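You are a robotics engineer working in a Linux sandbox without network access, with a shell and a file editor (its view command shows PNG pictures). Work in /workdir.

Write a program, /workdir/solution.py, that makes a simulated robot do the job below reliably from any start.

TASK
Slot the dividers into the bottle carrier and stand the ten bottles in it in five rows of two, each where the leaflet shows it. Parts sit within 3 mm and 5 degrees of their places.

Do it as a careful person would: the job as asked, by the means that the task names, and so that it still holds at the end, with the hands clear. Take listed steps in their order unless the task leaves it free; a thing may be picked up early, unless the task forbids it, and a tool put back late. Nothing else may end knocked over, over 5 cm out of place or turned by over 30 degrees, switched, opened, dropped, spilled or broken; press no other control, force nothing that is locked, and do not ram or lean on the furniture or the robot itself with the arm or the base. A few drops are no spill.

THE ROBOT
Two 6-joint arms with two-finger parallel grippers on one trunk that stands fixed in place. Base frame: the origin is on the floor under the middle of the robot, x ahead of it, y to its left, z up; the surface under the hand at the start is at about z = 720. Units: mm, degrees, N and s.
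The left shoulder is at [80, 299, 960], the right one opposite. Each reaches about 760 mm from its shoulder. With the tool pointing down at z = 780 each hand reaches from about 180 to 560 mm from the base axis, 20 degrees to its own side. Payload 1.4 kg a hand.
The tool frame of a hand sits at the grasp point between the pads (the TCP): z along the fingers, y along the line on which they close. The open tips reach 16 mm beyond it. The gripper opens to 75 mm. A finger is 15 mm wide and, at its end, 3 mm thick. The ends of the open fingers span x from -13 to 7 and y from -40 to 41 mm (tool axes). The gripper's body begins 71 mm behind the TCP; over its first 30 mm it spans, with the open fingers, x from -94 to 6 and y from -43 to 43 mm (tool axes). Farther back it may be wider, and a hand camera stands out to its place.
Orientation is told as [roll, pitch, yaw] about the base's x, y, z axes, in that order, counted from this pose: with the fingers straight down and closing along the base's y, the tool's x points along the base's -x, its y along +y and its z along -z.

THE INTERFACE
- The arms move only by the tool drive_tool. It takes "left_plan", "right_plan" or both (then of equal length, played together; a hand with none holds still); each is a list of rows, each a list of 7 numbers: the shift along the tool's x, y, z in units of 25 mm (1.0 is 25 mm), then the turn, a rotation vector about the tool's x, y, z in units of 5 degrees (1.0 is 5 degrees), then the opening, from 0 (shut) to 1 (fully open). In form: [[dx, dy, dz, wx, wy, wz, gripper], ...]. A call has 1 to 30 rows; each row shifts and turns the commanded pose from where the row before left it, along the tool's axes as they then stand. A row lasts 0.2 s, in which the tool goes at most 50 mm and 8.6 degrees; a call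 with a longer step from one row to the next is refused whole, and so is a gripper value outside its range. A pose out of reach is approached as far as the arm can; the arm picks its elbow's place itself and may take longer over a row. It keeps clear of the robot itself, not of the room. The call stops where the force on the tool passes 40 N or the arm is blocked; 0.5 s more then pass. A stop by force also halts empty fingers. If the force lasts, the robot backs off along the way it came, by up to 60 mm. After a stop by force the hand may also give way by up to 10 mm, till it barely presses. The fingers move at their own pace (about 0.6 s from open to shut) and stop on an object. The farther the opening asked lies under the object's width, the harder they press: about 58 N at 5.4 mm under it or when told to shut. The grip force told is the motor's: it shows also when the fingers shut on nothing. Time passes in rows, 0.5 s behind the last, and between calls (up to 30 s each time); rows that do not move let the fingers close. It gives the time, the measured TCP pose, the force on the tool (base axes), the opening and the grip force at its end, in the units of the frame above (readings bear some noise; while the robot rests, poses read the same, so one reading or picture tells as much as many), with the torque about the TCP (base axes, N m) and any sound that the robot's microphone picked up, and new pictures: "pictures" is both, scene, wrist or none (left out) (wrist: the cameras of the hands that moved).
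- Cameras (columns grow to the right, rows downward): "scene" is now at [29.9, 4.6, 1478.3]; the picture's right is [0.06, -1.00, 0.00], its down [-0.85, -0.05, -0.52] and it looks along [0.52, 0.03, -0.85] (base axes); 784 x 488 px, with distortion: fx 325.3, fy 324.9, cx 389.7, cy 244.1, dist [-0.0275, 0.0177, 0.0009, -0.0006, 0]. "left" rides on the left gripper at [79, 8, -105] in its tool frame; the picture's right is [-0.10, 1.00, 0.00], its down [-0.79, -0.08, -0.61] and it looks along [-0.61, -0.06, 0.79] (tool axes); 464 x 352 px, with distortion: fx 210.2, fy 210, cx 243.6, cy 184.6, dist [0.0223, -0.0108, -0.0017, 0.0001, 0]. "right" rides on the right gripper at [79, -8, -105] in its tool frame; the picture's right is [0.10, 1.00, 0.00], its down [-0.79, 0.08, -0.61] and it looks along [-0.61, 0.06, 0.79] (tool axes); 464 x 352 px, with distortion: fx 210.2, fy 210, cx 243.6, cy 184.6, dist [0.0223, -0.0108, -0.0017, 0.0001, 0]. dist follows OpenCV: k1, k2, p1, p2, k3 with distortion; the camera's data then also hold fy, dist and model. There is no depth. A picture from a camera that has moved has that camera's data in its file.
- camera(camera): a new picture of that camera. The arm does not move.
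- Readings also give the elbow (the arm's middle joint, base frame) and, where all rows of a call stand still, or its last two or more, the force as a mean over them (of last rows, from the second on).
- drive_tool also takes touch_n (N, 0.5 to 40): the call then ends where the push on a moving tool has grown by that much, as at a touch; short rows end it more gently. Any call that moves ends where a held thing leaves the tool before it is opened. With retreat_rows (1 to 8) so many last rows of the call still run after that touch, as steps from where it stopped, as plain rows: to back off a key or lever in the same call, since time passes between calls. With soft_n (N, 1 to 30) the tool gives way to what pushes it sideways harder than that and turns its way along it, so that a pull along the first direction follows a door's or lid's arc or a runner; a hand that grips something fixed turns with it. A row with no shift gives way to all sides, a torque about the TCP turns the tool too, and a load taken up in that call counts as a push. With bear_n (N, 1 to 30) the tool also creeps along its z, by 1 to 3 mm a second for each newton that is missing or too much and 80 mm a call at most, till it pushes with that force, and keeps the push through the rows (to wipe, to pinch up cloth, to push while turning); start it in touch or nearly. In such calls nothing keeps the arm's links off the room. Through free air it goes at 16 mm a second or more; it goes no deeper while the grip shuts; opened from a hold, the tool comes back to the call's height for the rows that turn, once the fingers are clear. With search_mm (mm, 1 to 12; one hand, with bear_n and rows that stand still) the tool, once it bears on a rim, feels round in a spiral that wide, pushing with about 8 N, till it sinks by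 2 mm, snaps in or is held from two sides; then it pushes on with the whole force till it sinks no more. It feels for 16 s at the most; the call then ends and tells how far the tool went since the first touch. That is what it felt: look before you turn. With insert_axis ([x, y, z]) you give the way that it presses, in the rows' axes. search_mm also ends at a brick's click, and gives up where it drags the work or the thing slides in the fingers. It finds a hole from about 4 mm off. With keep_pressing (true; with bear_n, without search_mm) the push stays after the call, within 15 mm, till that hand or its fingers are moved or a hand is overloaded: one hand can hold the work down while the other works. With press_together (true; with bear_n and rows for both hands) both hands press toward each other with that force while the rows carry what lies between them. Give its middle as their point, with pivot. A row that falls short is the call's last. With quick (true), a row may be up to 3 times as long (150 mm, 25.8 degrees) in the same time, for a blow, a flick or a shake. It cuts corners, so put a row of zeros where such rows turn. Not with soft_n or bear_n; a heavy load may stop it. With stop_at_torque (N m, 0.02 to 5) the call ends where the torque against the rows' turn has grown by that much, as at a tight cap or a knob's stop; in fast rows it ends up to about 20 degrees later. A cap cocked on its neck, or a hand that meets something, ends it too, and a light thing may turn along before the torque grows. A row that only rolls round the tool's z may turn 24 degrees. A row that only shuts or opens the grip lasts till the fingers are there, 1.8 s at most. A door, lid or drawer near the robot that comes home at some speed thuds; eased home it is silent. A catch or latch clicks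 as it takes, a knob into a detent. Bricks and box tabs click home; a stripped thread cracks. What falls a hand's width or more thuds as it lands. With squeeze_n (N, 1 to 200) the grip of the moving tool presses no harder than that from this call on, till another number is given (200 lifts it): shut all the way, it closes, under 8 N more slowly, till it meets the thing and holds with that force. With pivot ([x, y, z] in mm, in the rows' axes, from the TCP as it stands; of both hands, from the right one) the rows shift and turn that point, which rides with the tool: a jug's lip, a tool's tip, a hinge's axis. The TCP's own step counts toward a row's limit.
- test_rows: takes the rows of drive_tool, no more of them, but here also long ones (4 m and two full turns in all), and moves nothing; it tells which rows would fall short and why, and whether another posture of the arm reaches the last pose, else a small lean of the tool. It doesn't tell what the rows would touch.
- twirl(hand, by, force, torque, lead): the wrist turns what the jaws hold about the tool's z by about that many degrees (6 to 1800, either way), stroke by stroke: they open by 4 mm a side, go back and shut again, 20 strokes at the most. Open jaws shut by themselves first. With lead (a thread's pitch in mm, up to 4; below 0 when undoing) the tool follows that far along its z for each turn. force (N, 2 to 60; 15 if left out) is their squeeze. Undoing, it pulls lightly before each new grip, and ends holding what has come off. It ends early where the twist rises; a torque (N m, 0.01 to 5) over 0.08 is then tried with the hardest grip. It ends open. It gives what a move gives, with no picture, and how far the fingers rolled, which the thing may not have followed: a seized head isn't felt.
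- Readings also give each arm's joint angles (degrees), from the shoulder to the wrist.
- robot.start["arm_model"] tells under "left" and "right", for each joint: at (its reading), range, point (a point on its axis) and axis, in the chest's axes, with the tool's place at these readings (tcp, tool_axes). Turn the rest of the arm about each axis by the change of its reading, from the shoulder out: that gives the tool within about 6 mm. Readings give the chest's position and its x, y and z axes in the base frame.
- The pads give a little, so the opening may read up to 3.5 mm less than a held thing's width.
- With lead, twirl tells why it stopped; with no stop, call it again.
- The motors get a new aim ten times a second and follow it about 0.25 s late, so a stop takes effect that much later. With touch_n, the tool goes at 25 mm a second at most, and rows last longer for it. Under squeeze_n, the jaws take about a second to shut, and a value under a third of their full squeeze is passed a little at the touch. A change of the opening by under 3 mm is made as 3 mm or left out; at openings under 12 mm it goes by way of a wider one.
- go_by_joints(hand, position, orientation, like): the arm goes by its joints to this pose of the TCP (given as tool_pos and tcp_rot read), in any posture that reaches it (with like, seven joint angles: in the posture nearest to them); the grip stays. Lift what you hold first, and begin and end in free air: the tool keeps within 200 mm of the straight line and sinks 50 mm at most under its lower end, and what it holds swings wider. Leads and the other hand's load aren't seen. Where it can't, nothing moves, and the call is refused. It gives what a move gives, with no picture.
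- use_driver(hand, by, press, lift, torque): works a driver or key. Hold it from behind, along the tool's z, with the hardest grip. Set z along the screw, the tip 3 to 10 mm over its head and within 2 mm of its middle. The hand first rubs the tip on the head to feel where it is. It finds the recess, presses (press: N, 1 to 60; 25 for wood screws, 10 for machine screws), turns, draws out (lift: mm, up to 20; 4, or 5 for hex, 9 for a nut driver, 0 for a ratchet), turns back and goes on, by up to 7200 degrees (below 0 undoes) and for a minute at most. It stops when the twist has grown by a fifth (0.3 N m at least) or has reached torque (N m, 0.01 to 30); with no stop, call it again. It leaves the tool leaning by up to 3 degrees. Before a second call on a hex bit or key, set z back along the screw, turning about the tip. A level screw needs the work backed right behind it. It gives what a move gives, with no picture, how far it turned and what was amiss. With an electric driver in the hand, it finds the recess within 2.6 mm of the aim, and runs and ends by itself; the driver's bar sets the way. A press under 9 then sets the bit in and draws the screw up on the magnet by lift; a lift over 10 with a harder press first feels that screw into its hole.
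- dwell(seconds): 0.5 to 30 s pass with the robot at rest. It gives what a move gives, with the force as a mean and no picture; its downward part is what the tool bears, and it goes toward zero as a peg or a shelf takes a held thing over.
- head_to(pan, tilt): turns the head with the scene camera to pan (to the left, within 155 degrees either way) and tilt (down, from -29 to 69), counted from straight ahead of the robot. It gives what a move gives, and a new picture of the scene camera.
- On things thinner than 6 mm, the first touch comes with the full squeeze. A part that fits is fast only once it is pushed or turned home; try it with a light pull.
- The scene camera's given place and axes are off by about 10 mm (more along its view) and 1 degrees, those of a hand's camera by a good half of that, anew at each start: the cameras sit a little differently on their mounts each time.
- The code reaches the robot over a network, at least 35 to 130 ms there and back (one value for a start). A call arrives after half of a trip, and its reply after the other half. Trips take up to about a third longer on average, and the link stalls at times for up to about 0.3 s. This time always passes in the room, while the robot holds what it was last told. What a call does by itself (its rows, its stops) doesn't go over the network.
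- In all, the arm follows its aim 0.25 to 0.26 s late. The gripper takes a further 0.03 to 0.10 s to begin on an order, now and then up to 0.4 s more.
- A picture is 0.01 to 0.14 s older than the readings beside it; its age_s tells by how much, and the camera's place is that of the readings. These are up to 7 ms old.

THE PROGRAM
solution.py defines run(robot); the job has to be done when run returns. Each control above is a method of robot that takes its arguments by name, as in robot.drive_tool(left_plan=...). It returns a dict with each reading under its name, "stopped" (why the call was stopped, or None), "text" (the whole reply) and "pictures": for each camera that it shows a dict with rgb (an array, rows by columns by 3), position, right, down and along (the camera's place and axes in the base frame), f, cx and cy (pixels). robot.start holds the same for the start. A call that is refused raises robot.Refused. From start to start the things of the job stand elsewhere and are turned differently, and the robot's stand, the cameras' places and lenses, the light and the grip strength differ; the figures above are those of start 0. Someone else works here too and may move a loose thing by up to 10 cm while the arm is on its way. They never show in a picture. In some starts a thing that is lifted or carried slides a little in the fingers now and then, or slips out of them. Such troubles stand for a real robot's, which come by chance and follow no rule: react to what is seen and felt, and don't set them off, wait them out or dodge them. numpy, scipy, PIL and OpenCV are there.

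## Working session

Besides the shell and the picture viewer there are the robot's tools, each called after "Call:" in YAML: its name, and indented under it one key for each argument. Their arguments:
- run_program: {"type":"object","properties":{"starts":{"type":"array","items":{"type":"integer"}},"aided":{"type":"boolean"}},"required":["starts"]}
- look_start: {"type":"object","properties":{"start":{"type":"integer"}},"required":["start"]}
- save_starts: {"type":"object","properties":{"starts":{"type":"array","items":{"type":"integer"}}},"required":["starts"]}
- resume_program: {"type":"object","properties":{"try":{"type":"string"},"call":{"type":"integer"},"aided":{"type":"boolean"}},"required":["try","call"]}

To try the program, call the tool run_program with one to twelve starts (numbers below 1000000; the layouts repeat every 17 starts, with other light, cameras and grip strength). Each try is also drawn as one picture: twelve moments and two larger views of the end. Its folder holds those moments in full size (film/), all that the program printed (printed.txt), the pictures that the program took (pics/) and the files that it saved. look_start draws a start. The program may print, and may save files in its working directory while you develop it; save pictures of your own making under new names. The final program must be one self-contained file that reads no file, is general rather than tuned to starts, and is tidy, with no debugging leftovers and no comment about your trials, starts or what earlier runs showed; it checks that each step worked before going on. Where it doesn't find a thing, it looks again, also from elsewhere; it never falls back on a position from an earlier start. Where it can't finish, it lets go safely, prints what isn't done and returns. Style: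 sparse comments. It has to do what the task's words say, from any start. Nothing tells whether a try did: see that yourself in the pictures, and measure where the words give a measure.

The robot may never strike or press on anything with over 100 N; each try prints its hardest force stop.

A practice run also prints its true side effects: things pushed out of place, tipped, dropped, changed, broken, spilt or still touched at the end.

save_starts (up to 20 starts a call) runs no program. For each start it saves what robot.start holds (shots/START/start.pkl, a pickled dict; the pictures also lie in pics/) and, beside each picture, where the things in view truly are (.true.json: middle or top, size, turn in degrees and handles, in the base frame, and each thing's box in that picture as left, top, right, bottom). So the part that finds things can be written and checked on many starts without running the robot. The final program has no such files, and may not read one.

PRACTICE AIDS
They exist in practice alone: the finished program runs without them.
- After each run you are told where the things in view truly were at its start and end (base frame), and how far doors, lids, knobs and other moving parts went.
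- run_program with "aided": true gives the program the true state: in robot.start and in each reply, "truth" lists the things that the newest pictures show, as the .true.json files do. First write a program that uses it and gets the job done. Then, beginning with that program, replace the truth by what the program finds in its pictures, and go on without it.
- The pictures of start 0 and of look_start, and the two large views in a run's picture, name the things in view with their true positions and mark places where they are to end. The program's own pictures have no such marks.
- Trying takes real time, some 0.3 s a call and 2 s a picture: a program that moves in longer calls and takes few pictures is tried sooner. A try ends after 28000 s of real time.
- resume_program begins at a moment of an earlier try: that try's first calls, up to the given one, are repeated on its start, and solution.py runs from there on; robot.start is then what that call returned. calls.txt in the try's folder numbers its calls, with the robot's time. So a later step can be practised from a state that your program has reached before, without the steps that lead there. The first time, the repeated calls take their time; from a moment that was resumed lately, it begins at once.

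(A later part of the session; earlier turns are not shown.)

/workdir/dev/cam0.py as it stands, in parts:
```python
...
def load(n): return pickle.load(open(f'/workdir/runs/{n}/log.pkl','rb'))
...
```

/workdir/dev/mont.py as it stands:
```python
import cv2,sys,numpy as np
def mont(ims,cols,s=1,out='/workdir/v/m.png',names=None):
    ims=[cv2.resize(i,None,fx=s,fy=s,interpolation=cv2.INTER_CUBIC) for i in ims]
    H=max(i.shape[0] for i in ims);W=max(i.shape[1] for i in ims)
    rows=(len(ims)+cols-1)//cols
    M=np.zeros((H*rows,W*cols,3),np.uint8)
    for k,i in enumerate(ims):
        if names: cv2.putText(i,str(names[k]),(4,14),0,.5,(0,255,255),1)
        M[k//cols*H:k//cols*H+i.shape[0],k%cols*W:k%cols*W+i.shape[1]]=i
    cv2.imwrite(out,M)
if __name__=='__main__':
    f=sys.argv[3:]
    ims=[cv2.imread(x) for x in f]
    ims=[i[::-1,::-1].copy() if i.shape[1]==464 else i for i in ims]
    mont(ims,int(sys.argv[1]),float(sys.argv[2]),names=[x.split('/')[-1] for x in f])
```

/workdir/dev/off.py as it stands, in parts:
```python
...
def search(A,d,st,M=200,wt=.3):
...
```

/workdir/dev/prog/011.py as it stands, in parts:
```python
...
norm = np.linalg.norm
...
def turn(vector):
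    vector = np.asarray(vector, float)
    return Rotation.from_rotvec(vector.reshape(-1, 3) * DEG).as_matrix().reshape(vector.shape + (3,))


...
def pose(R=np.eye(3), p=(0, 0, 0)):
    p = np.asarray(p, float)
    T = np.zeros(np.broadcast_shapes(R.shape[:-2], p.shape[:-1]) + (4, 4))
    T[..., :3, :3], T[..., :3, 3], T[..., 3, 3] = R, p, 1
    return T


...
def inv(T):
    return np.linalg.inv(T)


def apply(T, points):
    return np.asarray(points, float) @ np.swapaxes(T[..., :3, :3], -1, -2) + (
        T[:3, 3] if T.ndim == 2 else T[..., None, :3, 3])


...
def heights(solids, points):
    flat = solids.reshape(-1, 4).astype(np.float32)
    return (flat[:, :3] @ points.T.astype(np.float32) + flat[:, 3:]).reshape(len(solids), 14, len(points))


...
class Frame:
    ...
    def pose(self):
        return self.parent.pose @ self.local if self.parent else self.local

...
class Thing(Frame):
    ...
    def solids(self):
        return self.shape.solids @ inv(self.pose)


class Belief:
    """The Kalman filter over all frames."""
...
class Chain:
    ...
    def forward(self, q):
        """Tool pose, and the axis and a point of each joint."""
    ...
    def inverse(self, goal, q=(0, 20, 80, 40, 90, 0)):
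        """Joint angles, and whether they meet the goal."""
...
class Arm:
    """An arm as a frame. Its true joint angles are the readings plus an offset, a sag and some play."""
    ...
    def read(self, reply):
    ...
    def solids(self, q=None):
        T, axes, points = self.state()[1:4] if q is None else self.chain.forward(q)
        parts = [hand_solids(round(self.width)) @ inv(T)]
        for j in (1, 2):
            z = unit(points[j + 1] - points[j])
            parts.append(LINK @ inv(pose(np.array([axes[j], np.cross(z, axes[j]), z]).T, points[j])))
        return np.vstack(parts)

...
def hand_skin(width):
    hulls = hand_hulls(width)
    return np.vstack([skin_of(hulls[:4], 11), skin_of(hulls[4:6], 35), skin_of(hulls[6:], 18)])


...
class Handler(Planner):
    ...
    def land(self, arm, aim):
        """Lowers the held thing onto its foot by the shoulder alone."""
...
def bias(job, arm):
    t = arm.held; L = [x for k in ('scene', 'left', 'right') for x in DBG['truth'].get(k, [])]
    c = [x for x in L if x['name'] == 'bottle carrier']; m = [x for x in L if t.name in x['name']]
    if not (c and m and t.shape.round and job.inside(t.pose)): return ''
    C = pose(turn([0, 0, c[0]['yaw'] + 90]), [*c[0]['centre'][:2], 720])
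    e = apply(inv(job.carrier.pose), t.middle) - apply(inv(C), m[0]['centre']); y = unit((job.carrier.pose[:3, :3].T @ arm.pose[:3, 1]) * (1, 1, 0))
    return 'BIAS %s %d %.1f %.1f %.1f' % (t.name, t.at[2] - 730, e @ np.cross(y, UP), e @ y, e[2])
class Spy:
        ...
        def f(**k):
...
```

```bash
cd /workdir/dev; cat > ev.py <<'EOF'
from lib import *
for run in sys.argv[1:]:
    C=pickle.load(open(f'/workdir/runs/{run}/calls.pkl','rb'));st=C[0][2]
    B=Belief();A=[Arm(B,n,dict(st,pictures={k:v for k,v in st['pictures'].items()})) for n in('left','right')]
    for i,(n,k,r) in enumerate(C):
        if isinstance(r,dict) and 'meet the other' in r['text']:
            if i and not globals().get('shown'): print(r['text'][:700]);shown=1
            for a in A: a.read(r)
            F=[a.chain.forward(a.q) for a in A]
            sk=[apply(f[0],hand_skin(round(a.width))) for f,a in zip(F,A)]
            d=norm(sk[0][:,None]-sk[1],axis=2);j=np.unravel_index(d.argmin(),d.shape)
            print(run,r['time_s'],'hand-hand %.0f'%d.min(),apply(inv(F[0][0]),sk[0][j[0]]),apply(inv(F[1][0]),sk[1][j[1]]),'Lskin-R %.0f'%heights(A[1].solids(A[1].q),sk[0]).max(1).min(),'Rskin-L %.0f'%heights(A[0].solids(A[0].q),sk[1]).max(1).min())
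            print('    ',r['left_tool_pos'],r['left_tcp_rot'],r['right_tool_pos'],r['right_tcp_rot'])
            print('    joints L',F[0][2][3:].round().tolist(),'R',F[1][2][3:].round().tolist())
EOF
python ev.py 011_start0 011_start11 011_start14 011_start3
```

```text
time_s: 573.4
left_tool_pos: [402.3, 75.7, 966.0]
left_tcp_rot: [-0.6, -37.8, -27.1]
left_ft_force: [0.8, 0.5, 1.2]
left_moment: [-0.02, 0.04, -0.06]
left_gripper_width: 74.8
left_gripper_force: 0.1
left_joint angles: [34.2, 6.2, 0.0, 106.6, 29.6, 93.8, 5.6]
left_elbow: [100.1, 272.9, 1222.0]
left hand out of reach, approached as far as the arm can: row 10 (row 10: the arm would meet the other arm; short by 4.0 mm and 1.0 degrees)
right_tool_pos: [611.7, 25.8, 922.3]
right_tcp_rot: [3.5, -65.7, 11.0]
right_ft_force: [-0.5, -1.0, 0.3]
right_moment: [0.01, 0.03, 0.0]
right_gripper_width: 57.1
right_gripper_force: 0.1
right_joint angles: [34.5, 45.4, 0.0, 77.4, -7.2, 107.9, 9.9]
right_elbow: [2
011_start0 573.4 hand-hand 43 [-94. -50. -62.] [ -44.     32.64 -200.  ] Lskin-R 19 Rskin-L 38
     [402.3, 75.7, 966.0] [-0.6, -37.8, -27.1] [611.7, 25.8, 922.3] [3.5, -65.7, 11.0]
    joints L [[306.0, 133.0, 1183.0], [369.0, 90.0, 1148.0], [362.0, 98.0, 1096.0]] R [[428.0, -47.0, 1063.0], [497.0, 0.0, 1066.0], [514.0, -1.0, 1016.0]]
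011_start0 639.5 hand-hand 46 [-27.25 -37.5   -7.25] [ -15.73   16.32 -200.  ] Lskin-R 14 Rskin-L 44
     [395.4, 52.1, 1007.7] [-3.6, -41.0, -20.9] [609.8, 23.0, 923.3] [5.4, -65.1, 8.1]
    joints L [[291.0, 119.0, 1218.0], [352.0, 70.0, 1187.0], [349.0, 79.0, 1135.0]] R [[427.0, -49.0, 1066.0], [496.0, -1.0, 1068.0], [513.0, -3.0, 1018.0]]
011_start0 813.3 hand-hand 4 [  6. -50. -88.] [-47.8  37.5 -29.6] Lskin-R -2 Rskin-L -0
     [492.3, -94.7, 947.8] [-6.4, -40.0, -16.1] [432.1, -157.4, 960.5] [-0.6, -39.2, 38.4]
    joints L [[394.0, -24.0, 1160.0], [450.0, -78.0, 1127.0], [448.0, -67.0, 1076.0]] R [[332.0, -214.0, 1176.0], [405.0, -191.0, 1141.0], [393.0, -187.0, 1090.0]]
011_start11 595.8 hand-hand 3 [  0.  -37.5  16.3] [  6.    50.58 -59.  ] Lskin-R -2 Rskin-L -1
     [524.4, 91.7, 964.7] [1.0, -40.4, -85.3] [547.5, 53.0, 907.6] [7.6, -43.5, 20.3]
    joints L [[493.0, 172.0, 1190.0], [551.0, 155.0, 1132.0], [518.0, 143.0, 1093.0]] R [[437.0, -26.0, 1111.0], [502.0, 21.0, 1085.0], [500.0, 17.0, 1032.0]]
011_start11 828.4 hand-hand 19 [-94. -50. -62.] [ -44.     32.64 -200.  ] Lskin-R 6 Rskin-L 14
     [401.1, 36.0, 982.1] [-0.8, -38.3, -37.4] [527.2, -2.5, 921.0] [7.7, -51.0, 20.1]
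    joints L [[312.0, 107.0, 1198.0], [373.0, 61.0, 1164.0], [365.0, 66.0, 1112.0]] R [[392.0, -89.0, 1105.0], [461.0, -45.0, 1090.0], [465.0, -44.0, 1037.0]]
011_start11 975.2 hand-hand 5 [-13.2  -37.5    4.18] [  77.   25. -142.] Lskin-R -6 Rskin-L 2
     [370.0, -41.7, 976.6] [-3.0, -37.0, -32.0] [508.4, -58.5, 917.4] [5.7, -36.8, 11.3]
    joints L [[291.0, 33.0, 1195.0], [341.0, -24.0, 1159.0], [337.0, -13.0, 1108.0]] R [[410.0, -109.0, 1135.0], [477.0, -72.0, 1100.0], [469.0, -80.0, 1048.0]]
011_start14 443.1 hand-hand 41 [-10.  -37.5  13. ] [-60.67  50.   -88.  ] Lskin-R 31 Rskin-L 38
     [493.9, 85.4, 959.0] [6.7, -47.7, -76.2] [525.2, -21.7, 846.7] [2.1, -54.3, -2.3]
    joints L [[412.0, 184.0, 1162.0], [483.0, 161.0, 1126.0], [463.0, 147.0, 1079.0]] R [[372.0, -57.0, 1029.0], [437.0, -7.0, 1009.0], [444.0, -23.0, 959.0]]
011_start14 662.9 hand-hand 14 [-94. -50. -62.] [ -44.     32.64 -144.  ] Lskin-R 10 Rskin-L 8
     [403.8, 56.9, 951.6] [1.0, -36.9, -43.5] [491.9, 10.6, 924.4] [-3.4, -46.3, 41.7]
    joints L [[318.0, 124.0, 1170.0], [381.0, 82.0, 1135.0], [371.0, 85.0, 1083.0]] R [[375.0, -73.0, 1122.0], [440.0, -26.0, 1100.0], [439.0, -26.0, 1047.0]]
011_start3 407.5 hand-hand 54 [ -60.32  -28.27 -200.  ] [-70.  62. -53.] Lskin-R 45 Rskin-L 44
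     [563.7, -101.7, 880.1] [-1.4, -55.2, 0.2] [492.4, -221.2, 973.9] [1.2, -37.0, 67.6]
    joints L [[415.0, -60.0, 1063.0], [472.0, -118.0, 1040.0], [481.0, -99.0, 991.0]] R [[450.0, -283.0, 1204.0], [509.0, -281.0, 1144.0], [478.0, -263.0, 1105.0]]
011_start3 652.2 hand-hand 8 [-10. -37.  13.] [ -4.86  53.   -68.  ] Lskin-R 5 Rskin-L 5
     [504.1, 110.3, 955.4] [0.1, -34.5, -74.8] [546.4, 57.8, 901.0] [3.5, -49.8, 22.9]
    joints L [[464.0, 174.0, 1187.0], [524.0, 155.0, 1131.0], [494.0, 147.0, 1088.0]] R [[415.0, -24.0, 1090.0], [480.0, 26.0, 1072.0], [484.0, 23.0, 1019.0]]
```

```bash
cd /workdir/runs; for s in 0 11 14 3; do grep -B3 "would meet" 011_start$s/out.txt | grep -E "travel|observer" | cut -c1-200; done
```

```text
569.7   observer left [276.28 130.79 990.18] across -1.0 seen 0.54
569.7   travel left room [60.   11.22] via [ 384.38  321.87 1076.5 ] [390.69  64.91 956.69] [390.69  64.91 956.69] lack 0.0 0.0 0.0
636.1   observer left [276.07 130.89 990.28] across -1.0 seen 0.56
636.1   travel left room [60.   11.46] via [ 488.18  171.25 1040.99] [ 390.5    65.06 1006.83] [390.5   65.06 956.83] lack 0.0 0.0 0.0
810.3   observer left [346.57 -43.66 990.32] across -1.0 seen 0.26
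810.3   travel left room [17.76 -5.3 ] via [557.53 -52.3  911.97] [474.2  -77.64 956.89] [474.2  -77.64 956.89] lack 0.0 1.62 0.0
591.7   observer left [496.62 188.18 990.08] across -0.9 seen 0.39
591.7   travel left room [ 60.   -11.03] via [444.32 183.77 961.59] [531.77 124.39 961.46] [498.48  62.81 961.46] lack 0.0 0.0 0.0
825.7   observer left [ 264.8    50.33 1009.67] across -0.96 seen 0.74
825.7   travel left room [ 60.   -25.27] via [420.39 122.28 969.53] [374.37 -10.7  980.82] [374.38 -10.71 980.82] lack 0.0 0.0 0.0
972.5   observer left [ 241.48   -6.83 1009.86] across -0.99 seen 0.66
972.5   travel left room [60.   -4.57] via [396.86  68.93 961.09] [350.84 -68.23 981.04] [350.84 -68.23 981.04] lack 0.0 0.72 0.0
439.3   observer left [488.69 187.03 990.91] across -0.99 seen 0.46
439.3   travel left room [13.5  35.19] via [431.73 140.02 951.18] [488.47  54.15 949.48] [488.47  54.15 949.48] lack 0.0 0.0 0.0
660.4   observer left [277.91  45.21 990.59] across -1.0 seen 0.6
660.4   travel left room [ 60.   -23.44] via [386.26 115.47 951.38] [392.94 -21.5  949.18] [392.94 -21.5  949.18] lack 0.0 0.0 0.0
400.8   travel left room [23.26 25.78] via [529.96 328.85 933.28] [557.12   3.13 923.68] [569.56 -95.08 873.68] lack 0.0 0.0 0.0
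649.2   observer left [469.19 181.47 989.58] across -0.92 seen 0.39
649.2   travel left room [ 60.   -14.89] via [517.3  232.96 960.53] [495.26  63.02 958.83] [495.26  63.02 958.83] lack 0.0 0.0 0.0
```

```bash
cd /workdir/dev; cat > ev2.py <<'EOF'
from lib import *
import re
HB=np.array([(-44,0,-190,40),(-44,0,-135,45),(-44,0,-75,68),(-20,0,-25,52),(0,0,0,42),(45,0,-125,25),(95,0,-124,35)],float)
def balls(ch,q):
    T,ax,p=ch.forward(q)
    c=np.vstack([np.linspace(p[2],p[3],5),p[4],apply(T,HB[:,:3])]);return c,np.r_[[45]*6,HB[:,3]]
ok=[]
for run in sys.argv[1:]:
    C=pickle.load(open(f'/workdir/runs/{run}/calls.pkl','rb'));st=C[0][2]
    B=Belief();A=[Arm(B,n,st) for n in('left','right')]
    for i,(n,k,r) in enumerate(C):
        if not isinstance(r,dict) or 'left_tool_pos' not in r: continue
        if n=='drive_tool':
            a=A[0] if 'left_plan' in k else A[1];o=A[a is A[0]];rows=np.array(k[a.name+'_plan'])
            if len(rows)>7 or 'meet' in r['text']:
                T=a.chain.forward(a.q)[0];Ts=[]
                for w in rows: T=T@pose(turn(w[3:6]*5),w[:3]*25);Ts.append(T)
                qs=a.chain.inverse(np.array(Ts),a.q)[0];c2,r2=balls(o.chain,o.q);g=[];w=[]
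                for q in qs:
                    c,rr=balls(a.chain,q);d=norm(c[:,None]-c2,axis=2)-rr[:,None]-r2;g.append(d.min());w.append(np.unravel_index(d.argmin(),d.shape))
                m=re.search(r'can: row (\d+).*meet the other arm; short by ([\d.]+)',r['text'])
                if m: j=int(m[1])-1;print(run,r['time_s'],'row',j+1,'of',len(rows),'short',m[2],np.round(g[max(j-2,0):j+3]),w[j],re.search('out of reach.*',r['text'])[0][40:200])
                else: j=np.argmin(g);ok.append((round(g[j]),run,r['time_s'],w[j]))
        for a in A: a.read(r)
print(sorted(ok)[:25])
EOF
python ev2.py 011_start0 011_start11 011_start14 011_start3
```

```text
011_start0 573.4 row 10 of 14 short 4.0 [35. 18.  7.  2. -1.] (8, 6) rm can: row 10 (row 10: the arm would meet the other arm; short by 4.0 mm and 1.0 degrees)
011_start0 639.5 row 9 of 14 short 4.0 [ 4.  6.  2.  1. -0.] (9, 6) rm can: row 9 (row 9: the arm would meet the other arm; short by 4.0 mm and 0.0 degrees)
011_start0 813.3 row 8 of 13 short 5.0 [ -9. -23. -34. -41. -46.] (8, 8) rm can: row 8 (row 8: the arm would meet the other arm; short by 5.0 mm and 2.0 degrees)
011_start11 595.8 row 11 of 15 short 16.0 [-41. -55. -71. -78. -79.] (9, 8) rm can: row 11 (row 11: the arm would meet the other arm; short by 16.0 mm and 0.0 degrees)
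011_start11 828.4 row 5 of 10 short 13.0 [  9.  -3.  -9. -22. -29.] (8, 5) rm can: row 5 (row 5: the arm would meet the other arm; short by 13.0 mm and 3.0 degrees)
011_start11 975.2 row 6 of 10 short 15.0 [  5. -12. -30. -42. -47.] (10, 12) rm can: row 6 (row 6: the arm would meet the other arm; short by 15.0 mm and 3.0 degrees)
011_start14 443.1 row 11 of 17 short 6.0 [ 27.  13.  -1. -13. -21.] (10, 8) rm can: row 11 (row 11: the arm would meet the other arm; short by 6.0 mm and 2.0 degrees)
011_start14 662.9 row 4 of 10 short 6.0 [ -1. -19. -40. -54. -60.] (8, 8) rm can: row 4 (row 4: the arm would meet the other arm; short by 6.0 mm and 1.0 degrees)
011_start3 407.5 row 27 of 29 short 4.0 [15.  6.  2.  2.  3.] (5, 8) rm can: row 27 (row 27: the arm would meet the other arm; short by 4.0 mm and 0.0 degrees)
011_start3 652.2 row 5 of 9 short 26.0 [ -6. -43. -70. -81. -82.] (9, 8) rm can: row 5 (row 5: the arm would meet the other arm; short by 26.0 mm and 3.0 degrees)
[(-44, '011_start11', 600.9, (9, 8)), (-30, '011_start3', 657.0, (9, 8)), (-26, '011_start14', 668.4, (9, 8)), (-19, '011_start0', 819.4, (8, 8)), (-5, '011_start0', 697.8, (10, 8)), (-1, '011_start11', 981.5, (8, 6)), (2, '011_start11', 834.1, (9, 8)), (6, '011_start0', 488.6, (8, 9)), (7, '011_start3', 410.6, (8, 8)), (8, '011_start3', 437.1, (5, 8)), (9, '011_start0', 520.1, (8, 9)), (9, '011_start14', 255.8, (5, 8)), (9, '011_start14', 556.3, (8, 8)), (9, '011_start3', 421.9, (5, 9)), (9, '011_start3', 831.1, (8, 8)), (10, '011_start0', 502.0, (8, 9)), (11, '011_start0', 644.8, (9, 6)), (11, '011_start14', 516.8, (8, 8)), (11, '011_start14', 521.9, (8, 9)), (11, '011_start3', 430.7, (5, 9)), (14, '011_start0', 702.7, (8, 10)), (14, '011_start14', 148.2, (5, 8)), (14, '011_start14', 282.7, (5, 8)), (14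, '011_start14', 534.0, (8, 8)), (14, '011_start14', 847.6, (8, 9))]
```

```bash
cd /workdir/runs; awk '$1>=905 && $1<=935' 011_start11/out.txt | grep -vE "shot|locate|look" | cut -c1-170 | sed 's/slid.*BIAS/B/';  awk '$1>=940 && $1<=962' 011_start0/out.txt | grep -vE "shot|locate|look" | cut -c1-170| sed 's/slid.*BIAS/B/'
```

```text
905.0   gripped 46.5 48.81 50.7
907.2    follow left 6 white short [-0.    0.46  0.13  0.32 -0.   -0.  ] way [ 0 -1 -1  1  0  0] err [-0.08 -0.69 -3.7 ]
907.2   hold 0.74 slid [5.4  2.78 0.99] [ 0.69 -1.1  -0.  ] w 46.5 
907.2   travel left room [21.69 11.09] via [465.27 437.86 938.03] [382.63  29.61 949.12] [497.63 -66.69 949.12] lack 0.0 0.0 0.0
916.2    follow left 33 white short [ 0.   -0.32 -0.06  0.09 -0.16 -0.05] way [-1  1 -1  1 -1 -1] err [ 0.09 -0.72 -2.77]
916.2   hold 0.62 B white 84 1.6 0.1 0.9
916.2 STAND white
916.2    steer [ 4.44  4.62  0.18  0.4  -0.87  0.34]
918.2     nudge [ 0.    0.    0.    0.    1.25 -0.43] got [ 0.05 -0.01  0.11 -0.12  1.03 -0.79] urge [0. 0. 0. 0. 0. 0.]
918.2   hold 0.61 B white 86 1.7 -0.2 0.6
918.2    steer [ 1.1   0.09 -1.49 -0.57 -0.11  0.1 ]
921.4    follow left 8 white short [ 0.14 -0.01 -0.58 -0.76 -0.   -0.  ] way [-1  1  1 -1  0  0] err [-0.7  -1.06 -2.12]
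921.4   hold 0.67 B white 39 2.1 -0.1 -0.3
921.4    steer [-1.72  1.46  2.    0.25  1.02  0.04]
924.2    follow left 6 white short [ 0.16 -0.43  0.55  0.03  0.12 -0.32] way [-1  1  1 -1 -1  1] err [ 0.13 -2.47 -0.78]
924.2   hold 0.69 B white 4 2.3 0.2 0.5
924.2    steer [-0.26  1.15 -0.23 -0.23  0.54 -0.02]
926.2     nudge [ 0.    0.    0.    0.    0.   -0.38] got [ 0.06 -0.14  0.37 -0.39 -0.03 -0.72] urge [0. 0. 0. 0. 0. 0.]
926.2   hold 0.68 B white 4 2.6 0.3 0.4
926.2    steer [-1.24 -0.48 -0.17 -0.73  0.84  0.19]
928.2     nudge [ 0.    0.    0.    0.   -0.38 -0.23] got [ 0.04  0.12 -0.26  0.16 -0.42 -0.4 ] urge [0. 0. 0. 0. 0. 0.]
928.2   hold 0.69 B white 3 2.7 -0.2 0.7
928.2    steer [-0.08 -0.37  0.5  -0.95  0.58  0.61]
930.4    land 3.94 left [ 1.4  -0.94  0.48]
934.7    follow left 7 None short [0.   0.53 0.58 1.   0.   0.  ] way [ 0 -1 -1  1  0  0] err [ 0.69  0.09 -7.13]
934.7 STOOD white [-1.57 -3.33  0.12] 0.05 true [-1.83 -3.7   0.23] tilt 0 abs [-7.63 -1.93 -0.48]
934.7 STEP white bottle 2 3.68
934.7   observer left [333.16 175.77 989.64] across -0.96 seen 0.46
934.7   travel left room [12.42 60.  ] via [499.44 -70.19 902.74] [ 397.24   67.99 1010.84] [397.24  67.99 960.84] lack 0.0 0.0 0.0
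942.5    follow right 22 grey short [-0.08 -0.06  0.16 -0.22  0.05 -0.06] way [ 1  1 -1  1 -1 -1] err [-1.52  0.25 -1.88]
942.5   hold 0.75 B grey 102 0.5 -0.9 -0.5
942.5 STAND grey
942.5    steer [ 1.92  0.04  2.2   0.14 -0.9  -0.04]
945.9    follow right 10 grey short [ 0.21 -0.31  0.05  0.29  0.23  0.03] way [-1  1  1 -1 -1  1] err [-1.59  0.99 -3.21]
945.9   hold 0.73 B grey 38 1.5 -0.6 -0.0
945.9    steer [-0.09 -2.99  3.63 -0.2  -0.01 -0.14]
947.6     nudge [ 0.    0.    0.   -0.35  0.38  0.  ] got [ 0.18 -0.15  0.26 -0.46  0.93  0.15] urge [0. 0. 0. 0. 0. 0.]
947.6   hold 0.74 B grey 37 1.3 -0.9 -0.6
947.6    steer [ 1.67  0.68  4.17  0.43 -0.5   0.28]
950.2    follow right 6 grey short [ 0.03  0.22 -0.4   0.01  0.24 -0.  ] way [-1  1  1 -1 -1  0] err [-1.44 -0.73 -0.56]
950.2   hold 0.79 B grey 5 2.0 -0.2 -0.3
950.2    steer [ 1.34 -3.66 -0.59 -0.5  -0.41  0.02]
952.0     nudge [ 0.    0.    0.   -0.42  0.   -0.91] got [-0.   -0.    0.   -0.86 -0.02 -1.11] urge [0. 0. 0. 0. 0. 0.]
952.0   hold 0.79 B grey 6 2.3 -0.3 -1.1
952.0    steer [-1.31  2.12 -1.79  0.8  -0.01 -0.8 ]
953.8     nudge [0.   0.   0.   0.   0.42 1.76] got [ 0.11  0.02 -0.    0.04  0.65  1.66] urge [0. 0. 0. 0. 0. 0.]
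953.8   hold 0.78 B grey 5 1.9 -0.1 -0.9
953.8    steer [ 0.78  0.87 -1.02  0.08 -0.44  0.76]
955.6     nudge [ 0.    0.    0.    0.   -0.25  0.  ] got [ 0.06 -0.02  0.06 -0.07  0.03  0.06] urge [0. 0. 0. 0. 0. 0.]
955.6   hold 0.79 B grey 5 2.4 -0.8 -1.0
955.6    steer [ 0.64  0.73 -0.9   0.08 -0.39  0.77]
957.6    land 5.4 left [-0.21 -0.38  0.14]
961.5    follow right 6 None short [-0.   -0.19  0.54  0.4  -0.    0.  ] way [ 0 -1 -1  1  0  0] err [-0.75  0.19 -0.85]
961.5 STOOD grey [-2.17 -2.79  0.14] 0.07 true [-3.12 -2.13  0.4 ] tilt 0 abs [-5.11  3.85 -0.28]
961.5 STEP yellow bottle 4 2.4
961.5 PICK yellow [638.19 -92.79 729.58] right merit 3.24 at [ -1.93  -2.3  119.06] tilt 49.0
961.5   travel right room [12.62  5.14] via [ 572.65 -116.81  935.4 ] [636.22 -95.32 880.83] [636.22 -95.32 880.83] lack 0.0 0.0 0.0
```

```bash
cd /workdir/dev; cat > st.py <<'EOF'
import re,sys,numpy as np
np.set_printoptions(precision=1,suppress=True,linewidth=200)
def vec(s): return np.array([float(x) for x in s.split()])
for run in sys.argv[1:]:
    print(run);last=None;land=[];n=0;bias=None
    for l in open(f'/workdir/runs/{run}/out.txt'):
        V=re.findall(r'\[([-\d. e+]*)\]',l)
        if ' PICK ' in l: arm=('left' in l and 'L' or 'R')+l.split()[-1];n=0;land=[];bias=None
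        if ' STAND ' in l: n=0;land=[]
        if 'steer' in l: last=vec(V[0]);n+=1
        if 'BIAS' in l: bias=vec(' '.join(l.split()[-3:]))
        if ' land ' in l: land.append(vec(V[0]))
        if 'STOOD' in l and bias is not None and len(V)>1:
            print('%-7s %-6s n%2d'%(l.split()[2],arm,n),'steer',last[:5],'bias',bias[:2],'land',len(land),land[-1],'est',vec(V[0])[:2],'true',vec(V[1])[:2])
EOF
python st.py 011_start0 011_start11 011_start14 011_start3
```

```text
011_start0
black   R63.0  n 7 steer [ 0.5 -0.2  1.6  0.5 -0.6] bias [0.8 0. ] land 1 [0.3 0.1 0.3] est [0.9 0.9] true [1.6 0.6]
pink    L28.0  n11 steer [-0.3  0.6  1.7 -0.1  0.2] bias [1.3 0.7] land 1 [-0.3 -1.6  0.2] est [-1.2 -0.5] true [-1.1 -0.9]
green   R56.0  n 9 steer [ 0.2  0.1  2.7 -0.1 -0.4] bias [ 1.6 -0.9] land 1 [ 0.1 -0.2  0.5] est [-1.  -0.4] true [-0.7 -0.2]
blue    R42.0  n13 steer [ 0.1  0.1 -2.5  0.5  0.6] bias [ 0.6 -0.9] land 1 [ 0.  -0.3  0. ] est [-1.6  0.1] true [-2.1  0.2]
coral   R63.0  n10 steer [-0.4  0.1 -1.7  0.6 -0.3] bias [-1.4 -0.6] land 1 [ 1.6 -0.7 -0.2] est [2.1 0.3] true [2.4 1. ]
coral   R63.0  n10 steer [ 0.2  0.3 -3.2 -0.1 -0.3] bias [-0.5 -0.9] land 1 [-0.4  0.4 -0.1] est [ 0.9 -0.2] true [0.1 0.7]
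lilac   R49.0  n 7 steer [-0.6  0.2 -2.6  0.3  0.5] bias [ 1.2 -1.3] land 1 [0.5 1.  0.4] est [-0.9 -1.1] true [-1.4 -0. ]
purple  R49.0  n 6 steer [-0.3 -0.3 -2.7  0.3 -0.7] bias [ 0.  -0.9] land 1 [ 0.6  0.5 -0. ] est [1.4 0.3] true [-0.2  0.4]
white   L49.0  n 8 steer [ 0.   0.1 -2.4 -0.2 -0.2] bias [1.1 0.6] land 1 [-0.7 -0.7 -0.3] est [-0.8 -0. ] true [-2.4  0.8]
yellow  R70.0  n 8 steer [-0.3  0.4  1.3  0.5  0.7] bias [ 2.3 -0.5] land 3 [5.1 2.1 3.5] est [3.  1.1] true [1.5 1.9]
yellow  R70.0  n11 steer [ 0.3 -0.7 -1.8  0.5 -0.1] bias [ 2.  -0.5] land 3 [ 0.6 -0.   3.3] est [1.  1.2] true [0.6 2.1]
grey    R42.0  n 7 steer [ 0.6  0.7 -0.9  0.1 -0.4] bias [ 2.4 -0.8] land 1 [-0.2 -0.4  0.1] est [-2.2 -2.8] true [-3.1 -2.1]
grey    R63.0  n 6 steer [ 0.1 -0.1  0.3  0.3  0.6] bias [ 0.5 -0.2] land 1 [ 0.1 -0.6  0.1] est [ 0.  -1.2] true [-1.8 -0.4]
011_start11
pink    L35.0  n 9 steer [ 0.3  0.1  0.8 -0.1  0.7] bias [2.9 0.1] land 1 [ 0.4 -1.3 -0.4] est [-1.8 -0.1] true [-2.9 -0.5]
green   R49.0  n 5 steer [ 0.6 -0.5 -2.9 -0.4 -0.4] bias [ 2.  -0.8] land 1 [-1.8  2.   0.3] est [-2.2 -1.3] true [-2.4 -1.5]
green   R56.0  n 6 steer [ 0.3 -0.2 -3.2  0.3 -0.3] bias [1.3 0.4] land 1 [-0.1  0.5  0.6] est [-1.3 -0.3] true [-0.9  0. ]
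pink    L35.0  n 8 steer [ 0.4  0.3  0.  -0.2  0.7] bias [2.7 0.7] land 1 [ 0.8 -2.2 -0.1] est [-1.7 -0.4] true [-2.9 -0.6]
blue    R42.0  n 6 steer [ 0.5  0.5 -2.7 -0.4 -0.2] bias [ 2.6 -0.8] land 1 [-1.3  0.5  0.3] est [-1.2 -2.1] true [-1.3 -2.1]
blue    R42.0  n 4 steer [ 0.5  0.2 -1.5 -0.  -0. ] bias [ 3.  -0.6] land 1 [-0.7  0.9  0. ] est [-1.4 -1.9] true [-2.5 -2.7]
blue    R42.0  n 4 steer [ 0.4 -0.1 -1.6 -0.5 -0.1] bias [ 3.2 -0.8] land 1 [-0.8  0.9  0.1] est [-1.4 -1.4] true [-2.7 -1.7]
coral   L49.0  n14 steer [ 0.1 -0.2  1.3  0.2 -0.9] bias [0.6 0.3] land 2 [ 3.  -0.1  1.3] est [-0.6  0.8] true [-1.1  1.2]
lilac   R49.0  n 8 steer [-0.7  0.1 -2.5  0.1  0.7] bias [ 1.6 -0.3] land 1 [1.2 2.  0.5] est [-0.7 -0.5] true [-0.7 -0.8]
purple  R42.0  n 8 steer [ 0.1 -0.5  1.1 -0.8  0.1] bias [0.4 0.1] land 1 [0.1 0.2 0.6] est [-0.2 -0.5] true [-0.5 -0.8]
white   L63.0  n 6 steer [-0.1 -0.4  0.5 -0.9  0.6] bias [ 2.7 -0.2] land 1 [ 1.4 -0.9  0.5] est [-1.6 -3.3] true [-1.8 -3.7]
white   R35.0  n 4 steer [-0.5  0.5 -2.8 -0.2 -0.4] bias [ 1.4 -0.2] land 1 [ 1.  -1.2 -0.2] est [0.1 0.4] true [ 0.2 -0.8]
yellow  R35.0  n 6 steer [-0.1  0.4 -1.6  0.4  0.3] bias [ 1.2 -0.5] land 1 [-0.2  0.3 -0.6] est [-0.3 -0.8] true [ 0.  -0.9]
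grey    R49.0  n 5 steer [ 0.7  0.  -1.1 -0.1  0.4] bias [ 1.6 -0.1] land 1 [0.5 0.3 0.1] est [-1.2 -1.6] true [-0.6 -2.2]
011_start14
black   R56.0  n11 steer [ 0.6  0.3  3.3 -0.3 -0.6] bias [0.3 0.4] land 1 [ 0.5 -1.1  0.2] est [ 0.5 -0.3] true [ 0.8 -0.8]
pink    L63.0  n12 steer [ 0.7  0.2 -0.8  0.1 -0.7] bias [ 0.4 -0.2] land 1 [-1.2 -0.4  0.2] est [-1.2 -0. ] true [-1.3 -0.1]
green   R49.0  n 5 steer [-0.2  0.5 -1.7  0.2  0.2] bias [1.1 0. ] land 1 [0.6 1.3 1.3] est [ 0.3 -0.5] true [-0.1 -1.2]
blue    R42.0  n 4 steer [ 0.3 -0.1 -2.2  0.1 -0.5] bias [1.4 0.2] land 1 [-0.4  1.1  0.6] est [-0.8 -0.9] true [-1.2 -0.7]
coral   L49.0  n 5 steer [ 0.2  0.6  2.   0.5 -0.1] bias [0.3 0.1] land 1 [0.8 0.9 0.4] est [ 0.  -0.3] true [-0.9 -0.4]
lilac   R42.0  n 6 steer [-0.6 -0.1 -2.3 -0.2  0.1] bias [ 0.9 -0.7] land 1 [0.3 1.9 0.3] est [-0.4  0.2] true [-1.1  0.3]
purple  R42.0  n 5 steer [ 0.4 -0.1 -1.8 -0.1 -0.1] bias [-0.1 -0.5] land 1 [-0.4  0.9  0.5] est [-0.2 -0.6] true [-0.7 -0.5]
white   L70.0  n 8 steer [ 0.2  0.2 -0.6 -0.4  0.6] bias [ 2.7 -0.6] land 1 [ 2.  -0.5  0.4] est [-1.3 -1.6] true [-2.8 -0.9]
yellow  R35.0  n 7 steer [ 0.3 -0.   3.   0.1  0.1] bias [ 0.6 -1.8] land 1 [-0.3 -0.6 -0.4] est [-0.6 -0.2] true [-1.5 -0.6]
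white   R42.0  n 8 steer [ 0.3  0.   1.6  0.  -0.1] bias [ 2.7 -0.7] land 1 [ 1.1 -0.4 -0.3] est [-0.3 -0.8] true [-1.8 -0.8]
grey    R35.0  n 5 steer [ 0.2  0.1 -0.9  0.3  0.5] bias [ 1.7 -1.2] land 1 [ 0.1  0.6 -0.4] est [-0.5 -1. ] true [-2.6 -1. ]
011_start3
black   R70.0  n 5 steer [ 0.5  0.1 -2.2  0.4 -0.3] bias [ 0.3 -0.2] land 1 [-0.  -1.9 -1.2] est [0.7 0. ] true [1.3 0.3]
green   R56.0  n 7 steer [ 0.   0.2 -3.1  0.1 -0.2] bias [ 1.  -0.3] land 1 [1.1 0.2 0.6] est [-0.3  0.3] true [ 0.2 -0.1]
blue    R49.0  n 8 steer [-0.1  0.8  0.4 -0.2 -0. ] bias [ 2.  -0.1] land 1 [2.2 0.2 0.7] est [-0.3 -0.9] true [-0.3 -1.1]
coral   L56.0  n 4 steer [-13.   -6.2 -14.6  -1.   -0.8] bias [0.  1.8] land 2 [ 34.8 -17.3   1.4] est [ 33.3 -11.6] true [ 33.6 -11.2]
lilac   R49.0  n 7 steer [-0.4  0.3  1.4  0.7  0.2] bias [1.7 0.7] land 1 [0.1 0.3 0.4] est [ 0.3 -0.9] true [ 0.8 -1. ]
purple  R49.0  n 7 steer [-0.1 -0.3  2.2  0.2 -0.6] bias [-0.3  0.5] land 1 [-0.4  1.6  0.3] est [-0.1  0.3] true [-0.1 -0. ]
```

```bash
cd /workdir/dev; cat replay.py passive.py; awk '$1>=700 && $1<=712' ../runs/011_start11/out.txt | grep -E "shot|land"; awk '$1>=924 && $1<=931' ../runs/011_start11/out.txt | grep -E "shot|land"
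```

```text
# replay.py RUN shots(comma) [scale] [cams]: replays a run with its own program and draws the chosen looks
import sys,os,pickle,glob,io
os.environ.setdefault('OPENBLAS_NUM_THREADS','1')
run_=sys.argv[1];want=[int(x) for x in sys.argv[2].split(',')];sc=float(sys.argv[3]) if len(sys.argv)>3 else 1.3
cams=sys.argv[4] if len(sys.argv)>4 else 'lrs'
D=glob.glob(f'/workdir/runs/*{run_}')[0]
exec(compile(open(f'/workdir/dev/prog/{os.path.basename(D)[:3]}.py').read(),'prog','exec'))
exec('def overlay'+open('/workdir/dev/lib.py').read().split('def overlay')[1].split('import json')[0])
from mont import mont
C=pickle.load(open(D+'/calls.pkl','rb'));F=sorted(glob.glob(D+'/pics/*.png'),key=lambda f:int(os.path.basename(f).split('_')[0]))[3:]
class Rep:
    class Refused(Exception): pass
    def __init__(s):
        s.start=C[0][2];s.i=0;s.p=0
        for p in s.start['pictures'].values(): p['rgb']=cv2.imdecode(p['rgb'],1)
    def __getattr__(s,name):
        def f(**k):
            s.i+=1;n,kk,r=C[s.i];assert n==name,(s.i,n,name)
            if isinstance(r,str): raise s.Refused(r)
            for c,p in r['pictures'].items():
                assert c in F[s.p],(c,F[s.p]);r=dict(r,pictures={c:dict(p,rgb=cv2.imread(F[s.p])[:,:,::-1].copy())});s.p+=1
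            return r
        return f
ims=[];nm=[]
class Done(BaseException): pass
def pic(job,n):
    if n in want:
        for v in job.views:
            k=v.camera.parent.name[0] if v.camera.parent else 's'
            if k not in cams: continue
            im=overlay(job.belief,v,sc*(1 if k!='s' or 'w' in cams else 2.2),things=[type('x',(),dict(known=False))] if 'n' in cams else None)
            if k=='s' and 'w' not in cams:
                h=[a for a in job.arms if a.held];c=v.project(h[0].held.middle if h else job.carrier.middle)*sc*2.2
                im=cv2.getRectSubPix(im,(int(464*sc),int(352*sc)),tuple(c.tolist()))
            ims.append(im);nm.append(f'{n}{k}')
    if n>=max(want):
        globals()['job']=job;raise Done
DBG['pic']=pic;DBG['out']=io.StringIO()
try: _run(Spy(Rep()))
except Done: pass
finally:
    if ims: mont(ims,min(len(ims),max(1,int(1900/max(i.shape[1] for i in ims)))),names=nm)
# passive.py RUN...: feeds a run's recorded readings and pictures to the current estimator; compares with the refined truth
import sys
from lib import *
exec(os.environ.get('X',''))
def go(run):
    D=glob.glob(f'/workdir/runs/*{run}')[0];C=pickle.load(open(D+'/calls.pkl','rb'));F=sorted(glob.glob(D+'/pics/*.png'),key=lambda f:int(os.path.basename(f).split('_')[0]))[3:]
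    POS=pickle.load(open('pos.pkl','rb'));DBG['out']=open('/tmp/passive_%s.txt'%run,'w')
    class Rep:
        class Refused(Exception): pass
        start=C[0][2];i=0;p=0
        def camera(s,camera):
            while C[s.i+1][0]!='camera': s.step()
            s.i+=1;r=C[s.i][2];p=dict(r['pictures'][camera],rgb=cv2.imread(F[s.p])[:,:,::-1].copy());s.p+=1;s.truth+=r.get('truth',[]);return dict(pictures={camera:p})
        def step(s):
            s.i+=1;n,k,r=C[s.i]
            if not isinstance(r,str): job.note(r);DBG['t']=r['time_s']
            return n,k,r
    for p in Rep.start['pictures'].values(): p['rgb']=cv2.imdecode(p['rgb'],1)
    rep=Rep();rep.truth=[];job=Job(rep);job.lookout=job.take_over=lambda *a:None;job.survey();out=[];fresh=None
    while rep.i+4<len(C) and DBG['t']<{'010_start3':530,'010_start14':700,'010_start5':503,'010_start8':568}.get(run,9999):
        if C[rep.i+1][0]!='camera':
            n,k,r=rep.step()
            for a in job.arms:
                if a.name+'_plan' in k:
                    g=k[a.name+'_plan'][-1][6]
                    if g==0 and not a.held: job.attach(min(job.things[1:],key=lambda t:norm((t.at-a.pose[:3,3])[:2])),a)
                    if g>0 and a.held: fresh=a.held;job.detach(a)
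            continue
        cams=[]
        while C[rep.i+1+len(cams)][0]=='camera' and len(cams)<3: cams.append(C[rep.i+1+len(cams)][1]['camera'])
        rep.truth=[];h=[a for a in job.arms if a.held]
        if h and len(cams)==3: job.check_hold(h[0])
        elif h: rep.camera(cams[0]);continue
        else: job.look(None if len(cams)==3 else [a for a in job.arms if a.name in cams])
        t=h[0].held if h else fresh;fresh=None
        if t and t.shape.round and job.inside(t.pose):
            m=[x for x in rep.truth if t.name in x['name']];Ct=[T for k,T in POS.items() if k[:2]==(D,'carrier')]
            if m and Ct:
                c=np.array(m[0]['centre']);k=(D,t.name,tuple(c))
                if k in POS and not h: c[:2]=POS[k][:2,3]
                e=apply(inv(job.carrier.pose),t.middle)-apply(inv(Ct[0]),c);arm=h[0] if h else arm
                y=unit((job.carrier.pose[:3,:3].T@arm.pose[:3,1])*(1,1,0))
                out.append((t.name,'free' if not h else 'low' if t.at[2]<760 else 'high',np.array([e@np.cross(y,UP),e@y,e[2]])))
    return out
if __name__=='__main__':
    from multiprocessing import Pool
    O=sum(Pool(2).map(go,sys.argv[1:]),[])
    for k in('high','low','free'):
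        e=np.array([o[2] for o in O if o[1]==k]);print(k,len(e),'mean',e.mean(0),'sd',e.std(0),'max',abs(e).max(0))
    print({n:[round(o[2][0],1) for o in O if o[:2]==(n,'low')] for n in CELLS})
702.9   shot 162 call 699
705.4   shot 163 call 703
708.0    land 6.03 left [-0.8   0.9   0.14]
924.2   shot 220 call 937
926.2   shot 221 call 941
928.2   shot 222 call 945
930.4    land 3.94 left [ 1.4  -0.94  0.48]
```

```bash
cd /workdir/dev; time python replay.py 011_start11 163,222 1.35
```

```text
real	1m57.572s
user	1m56.275s
sys	0m1.816s
```

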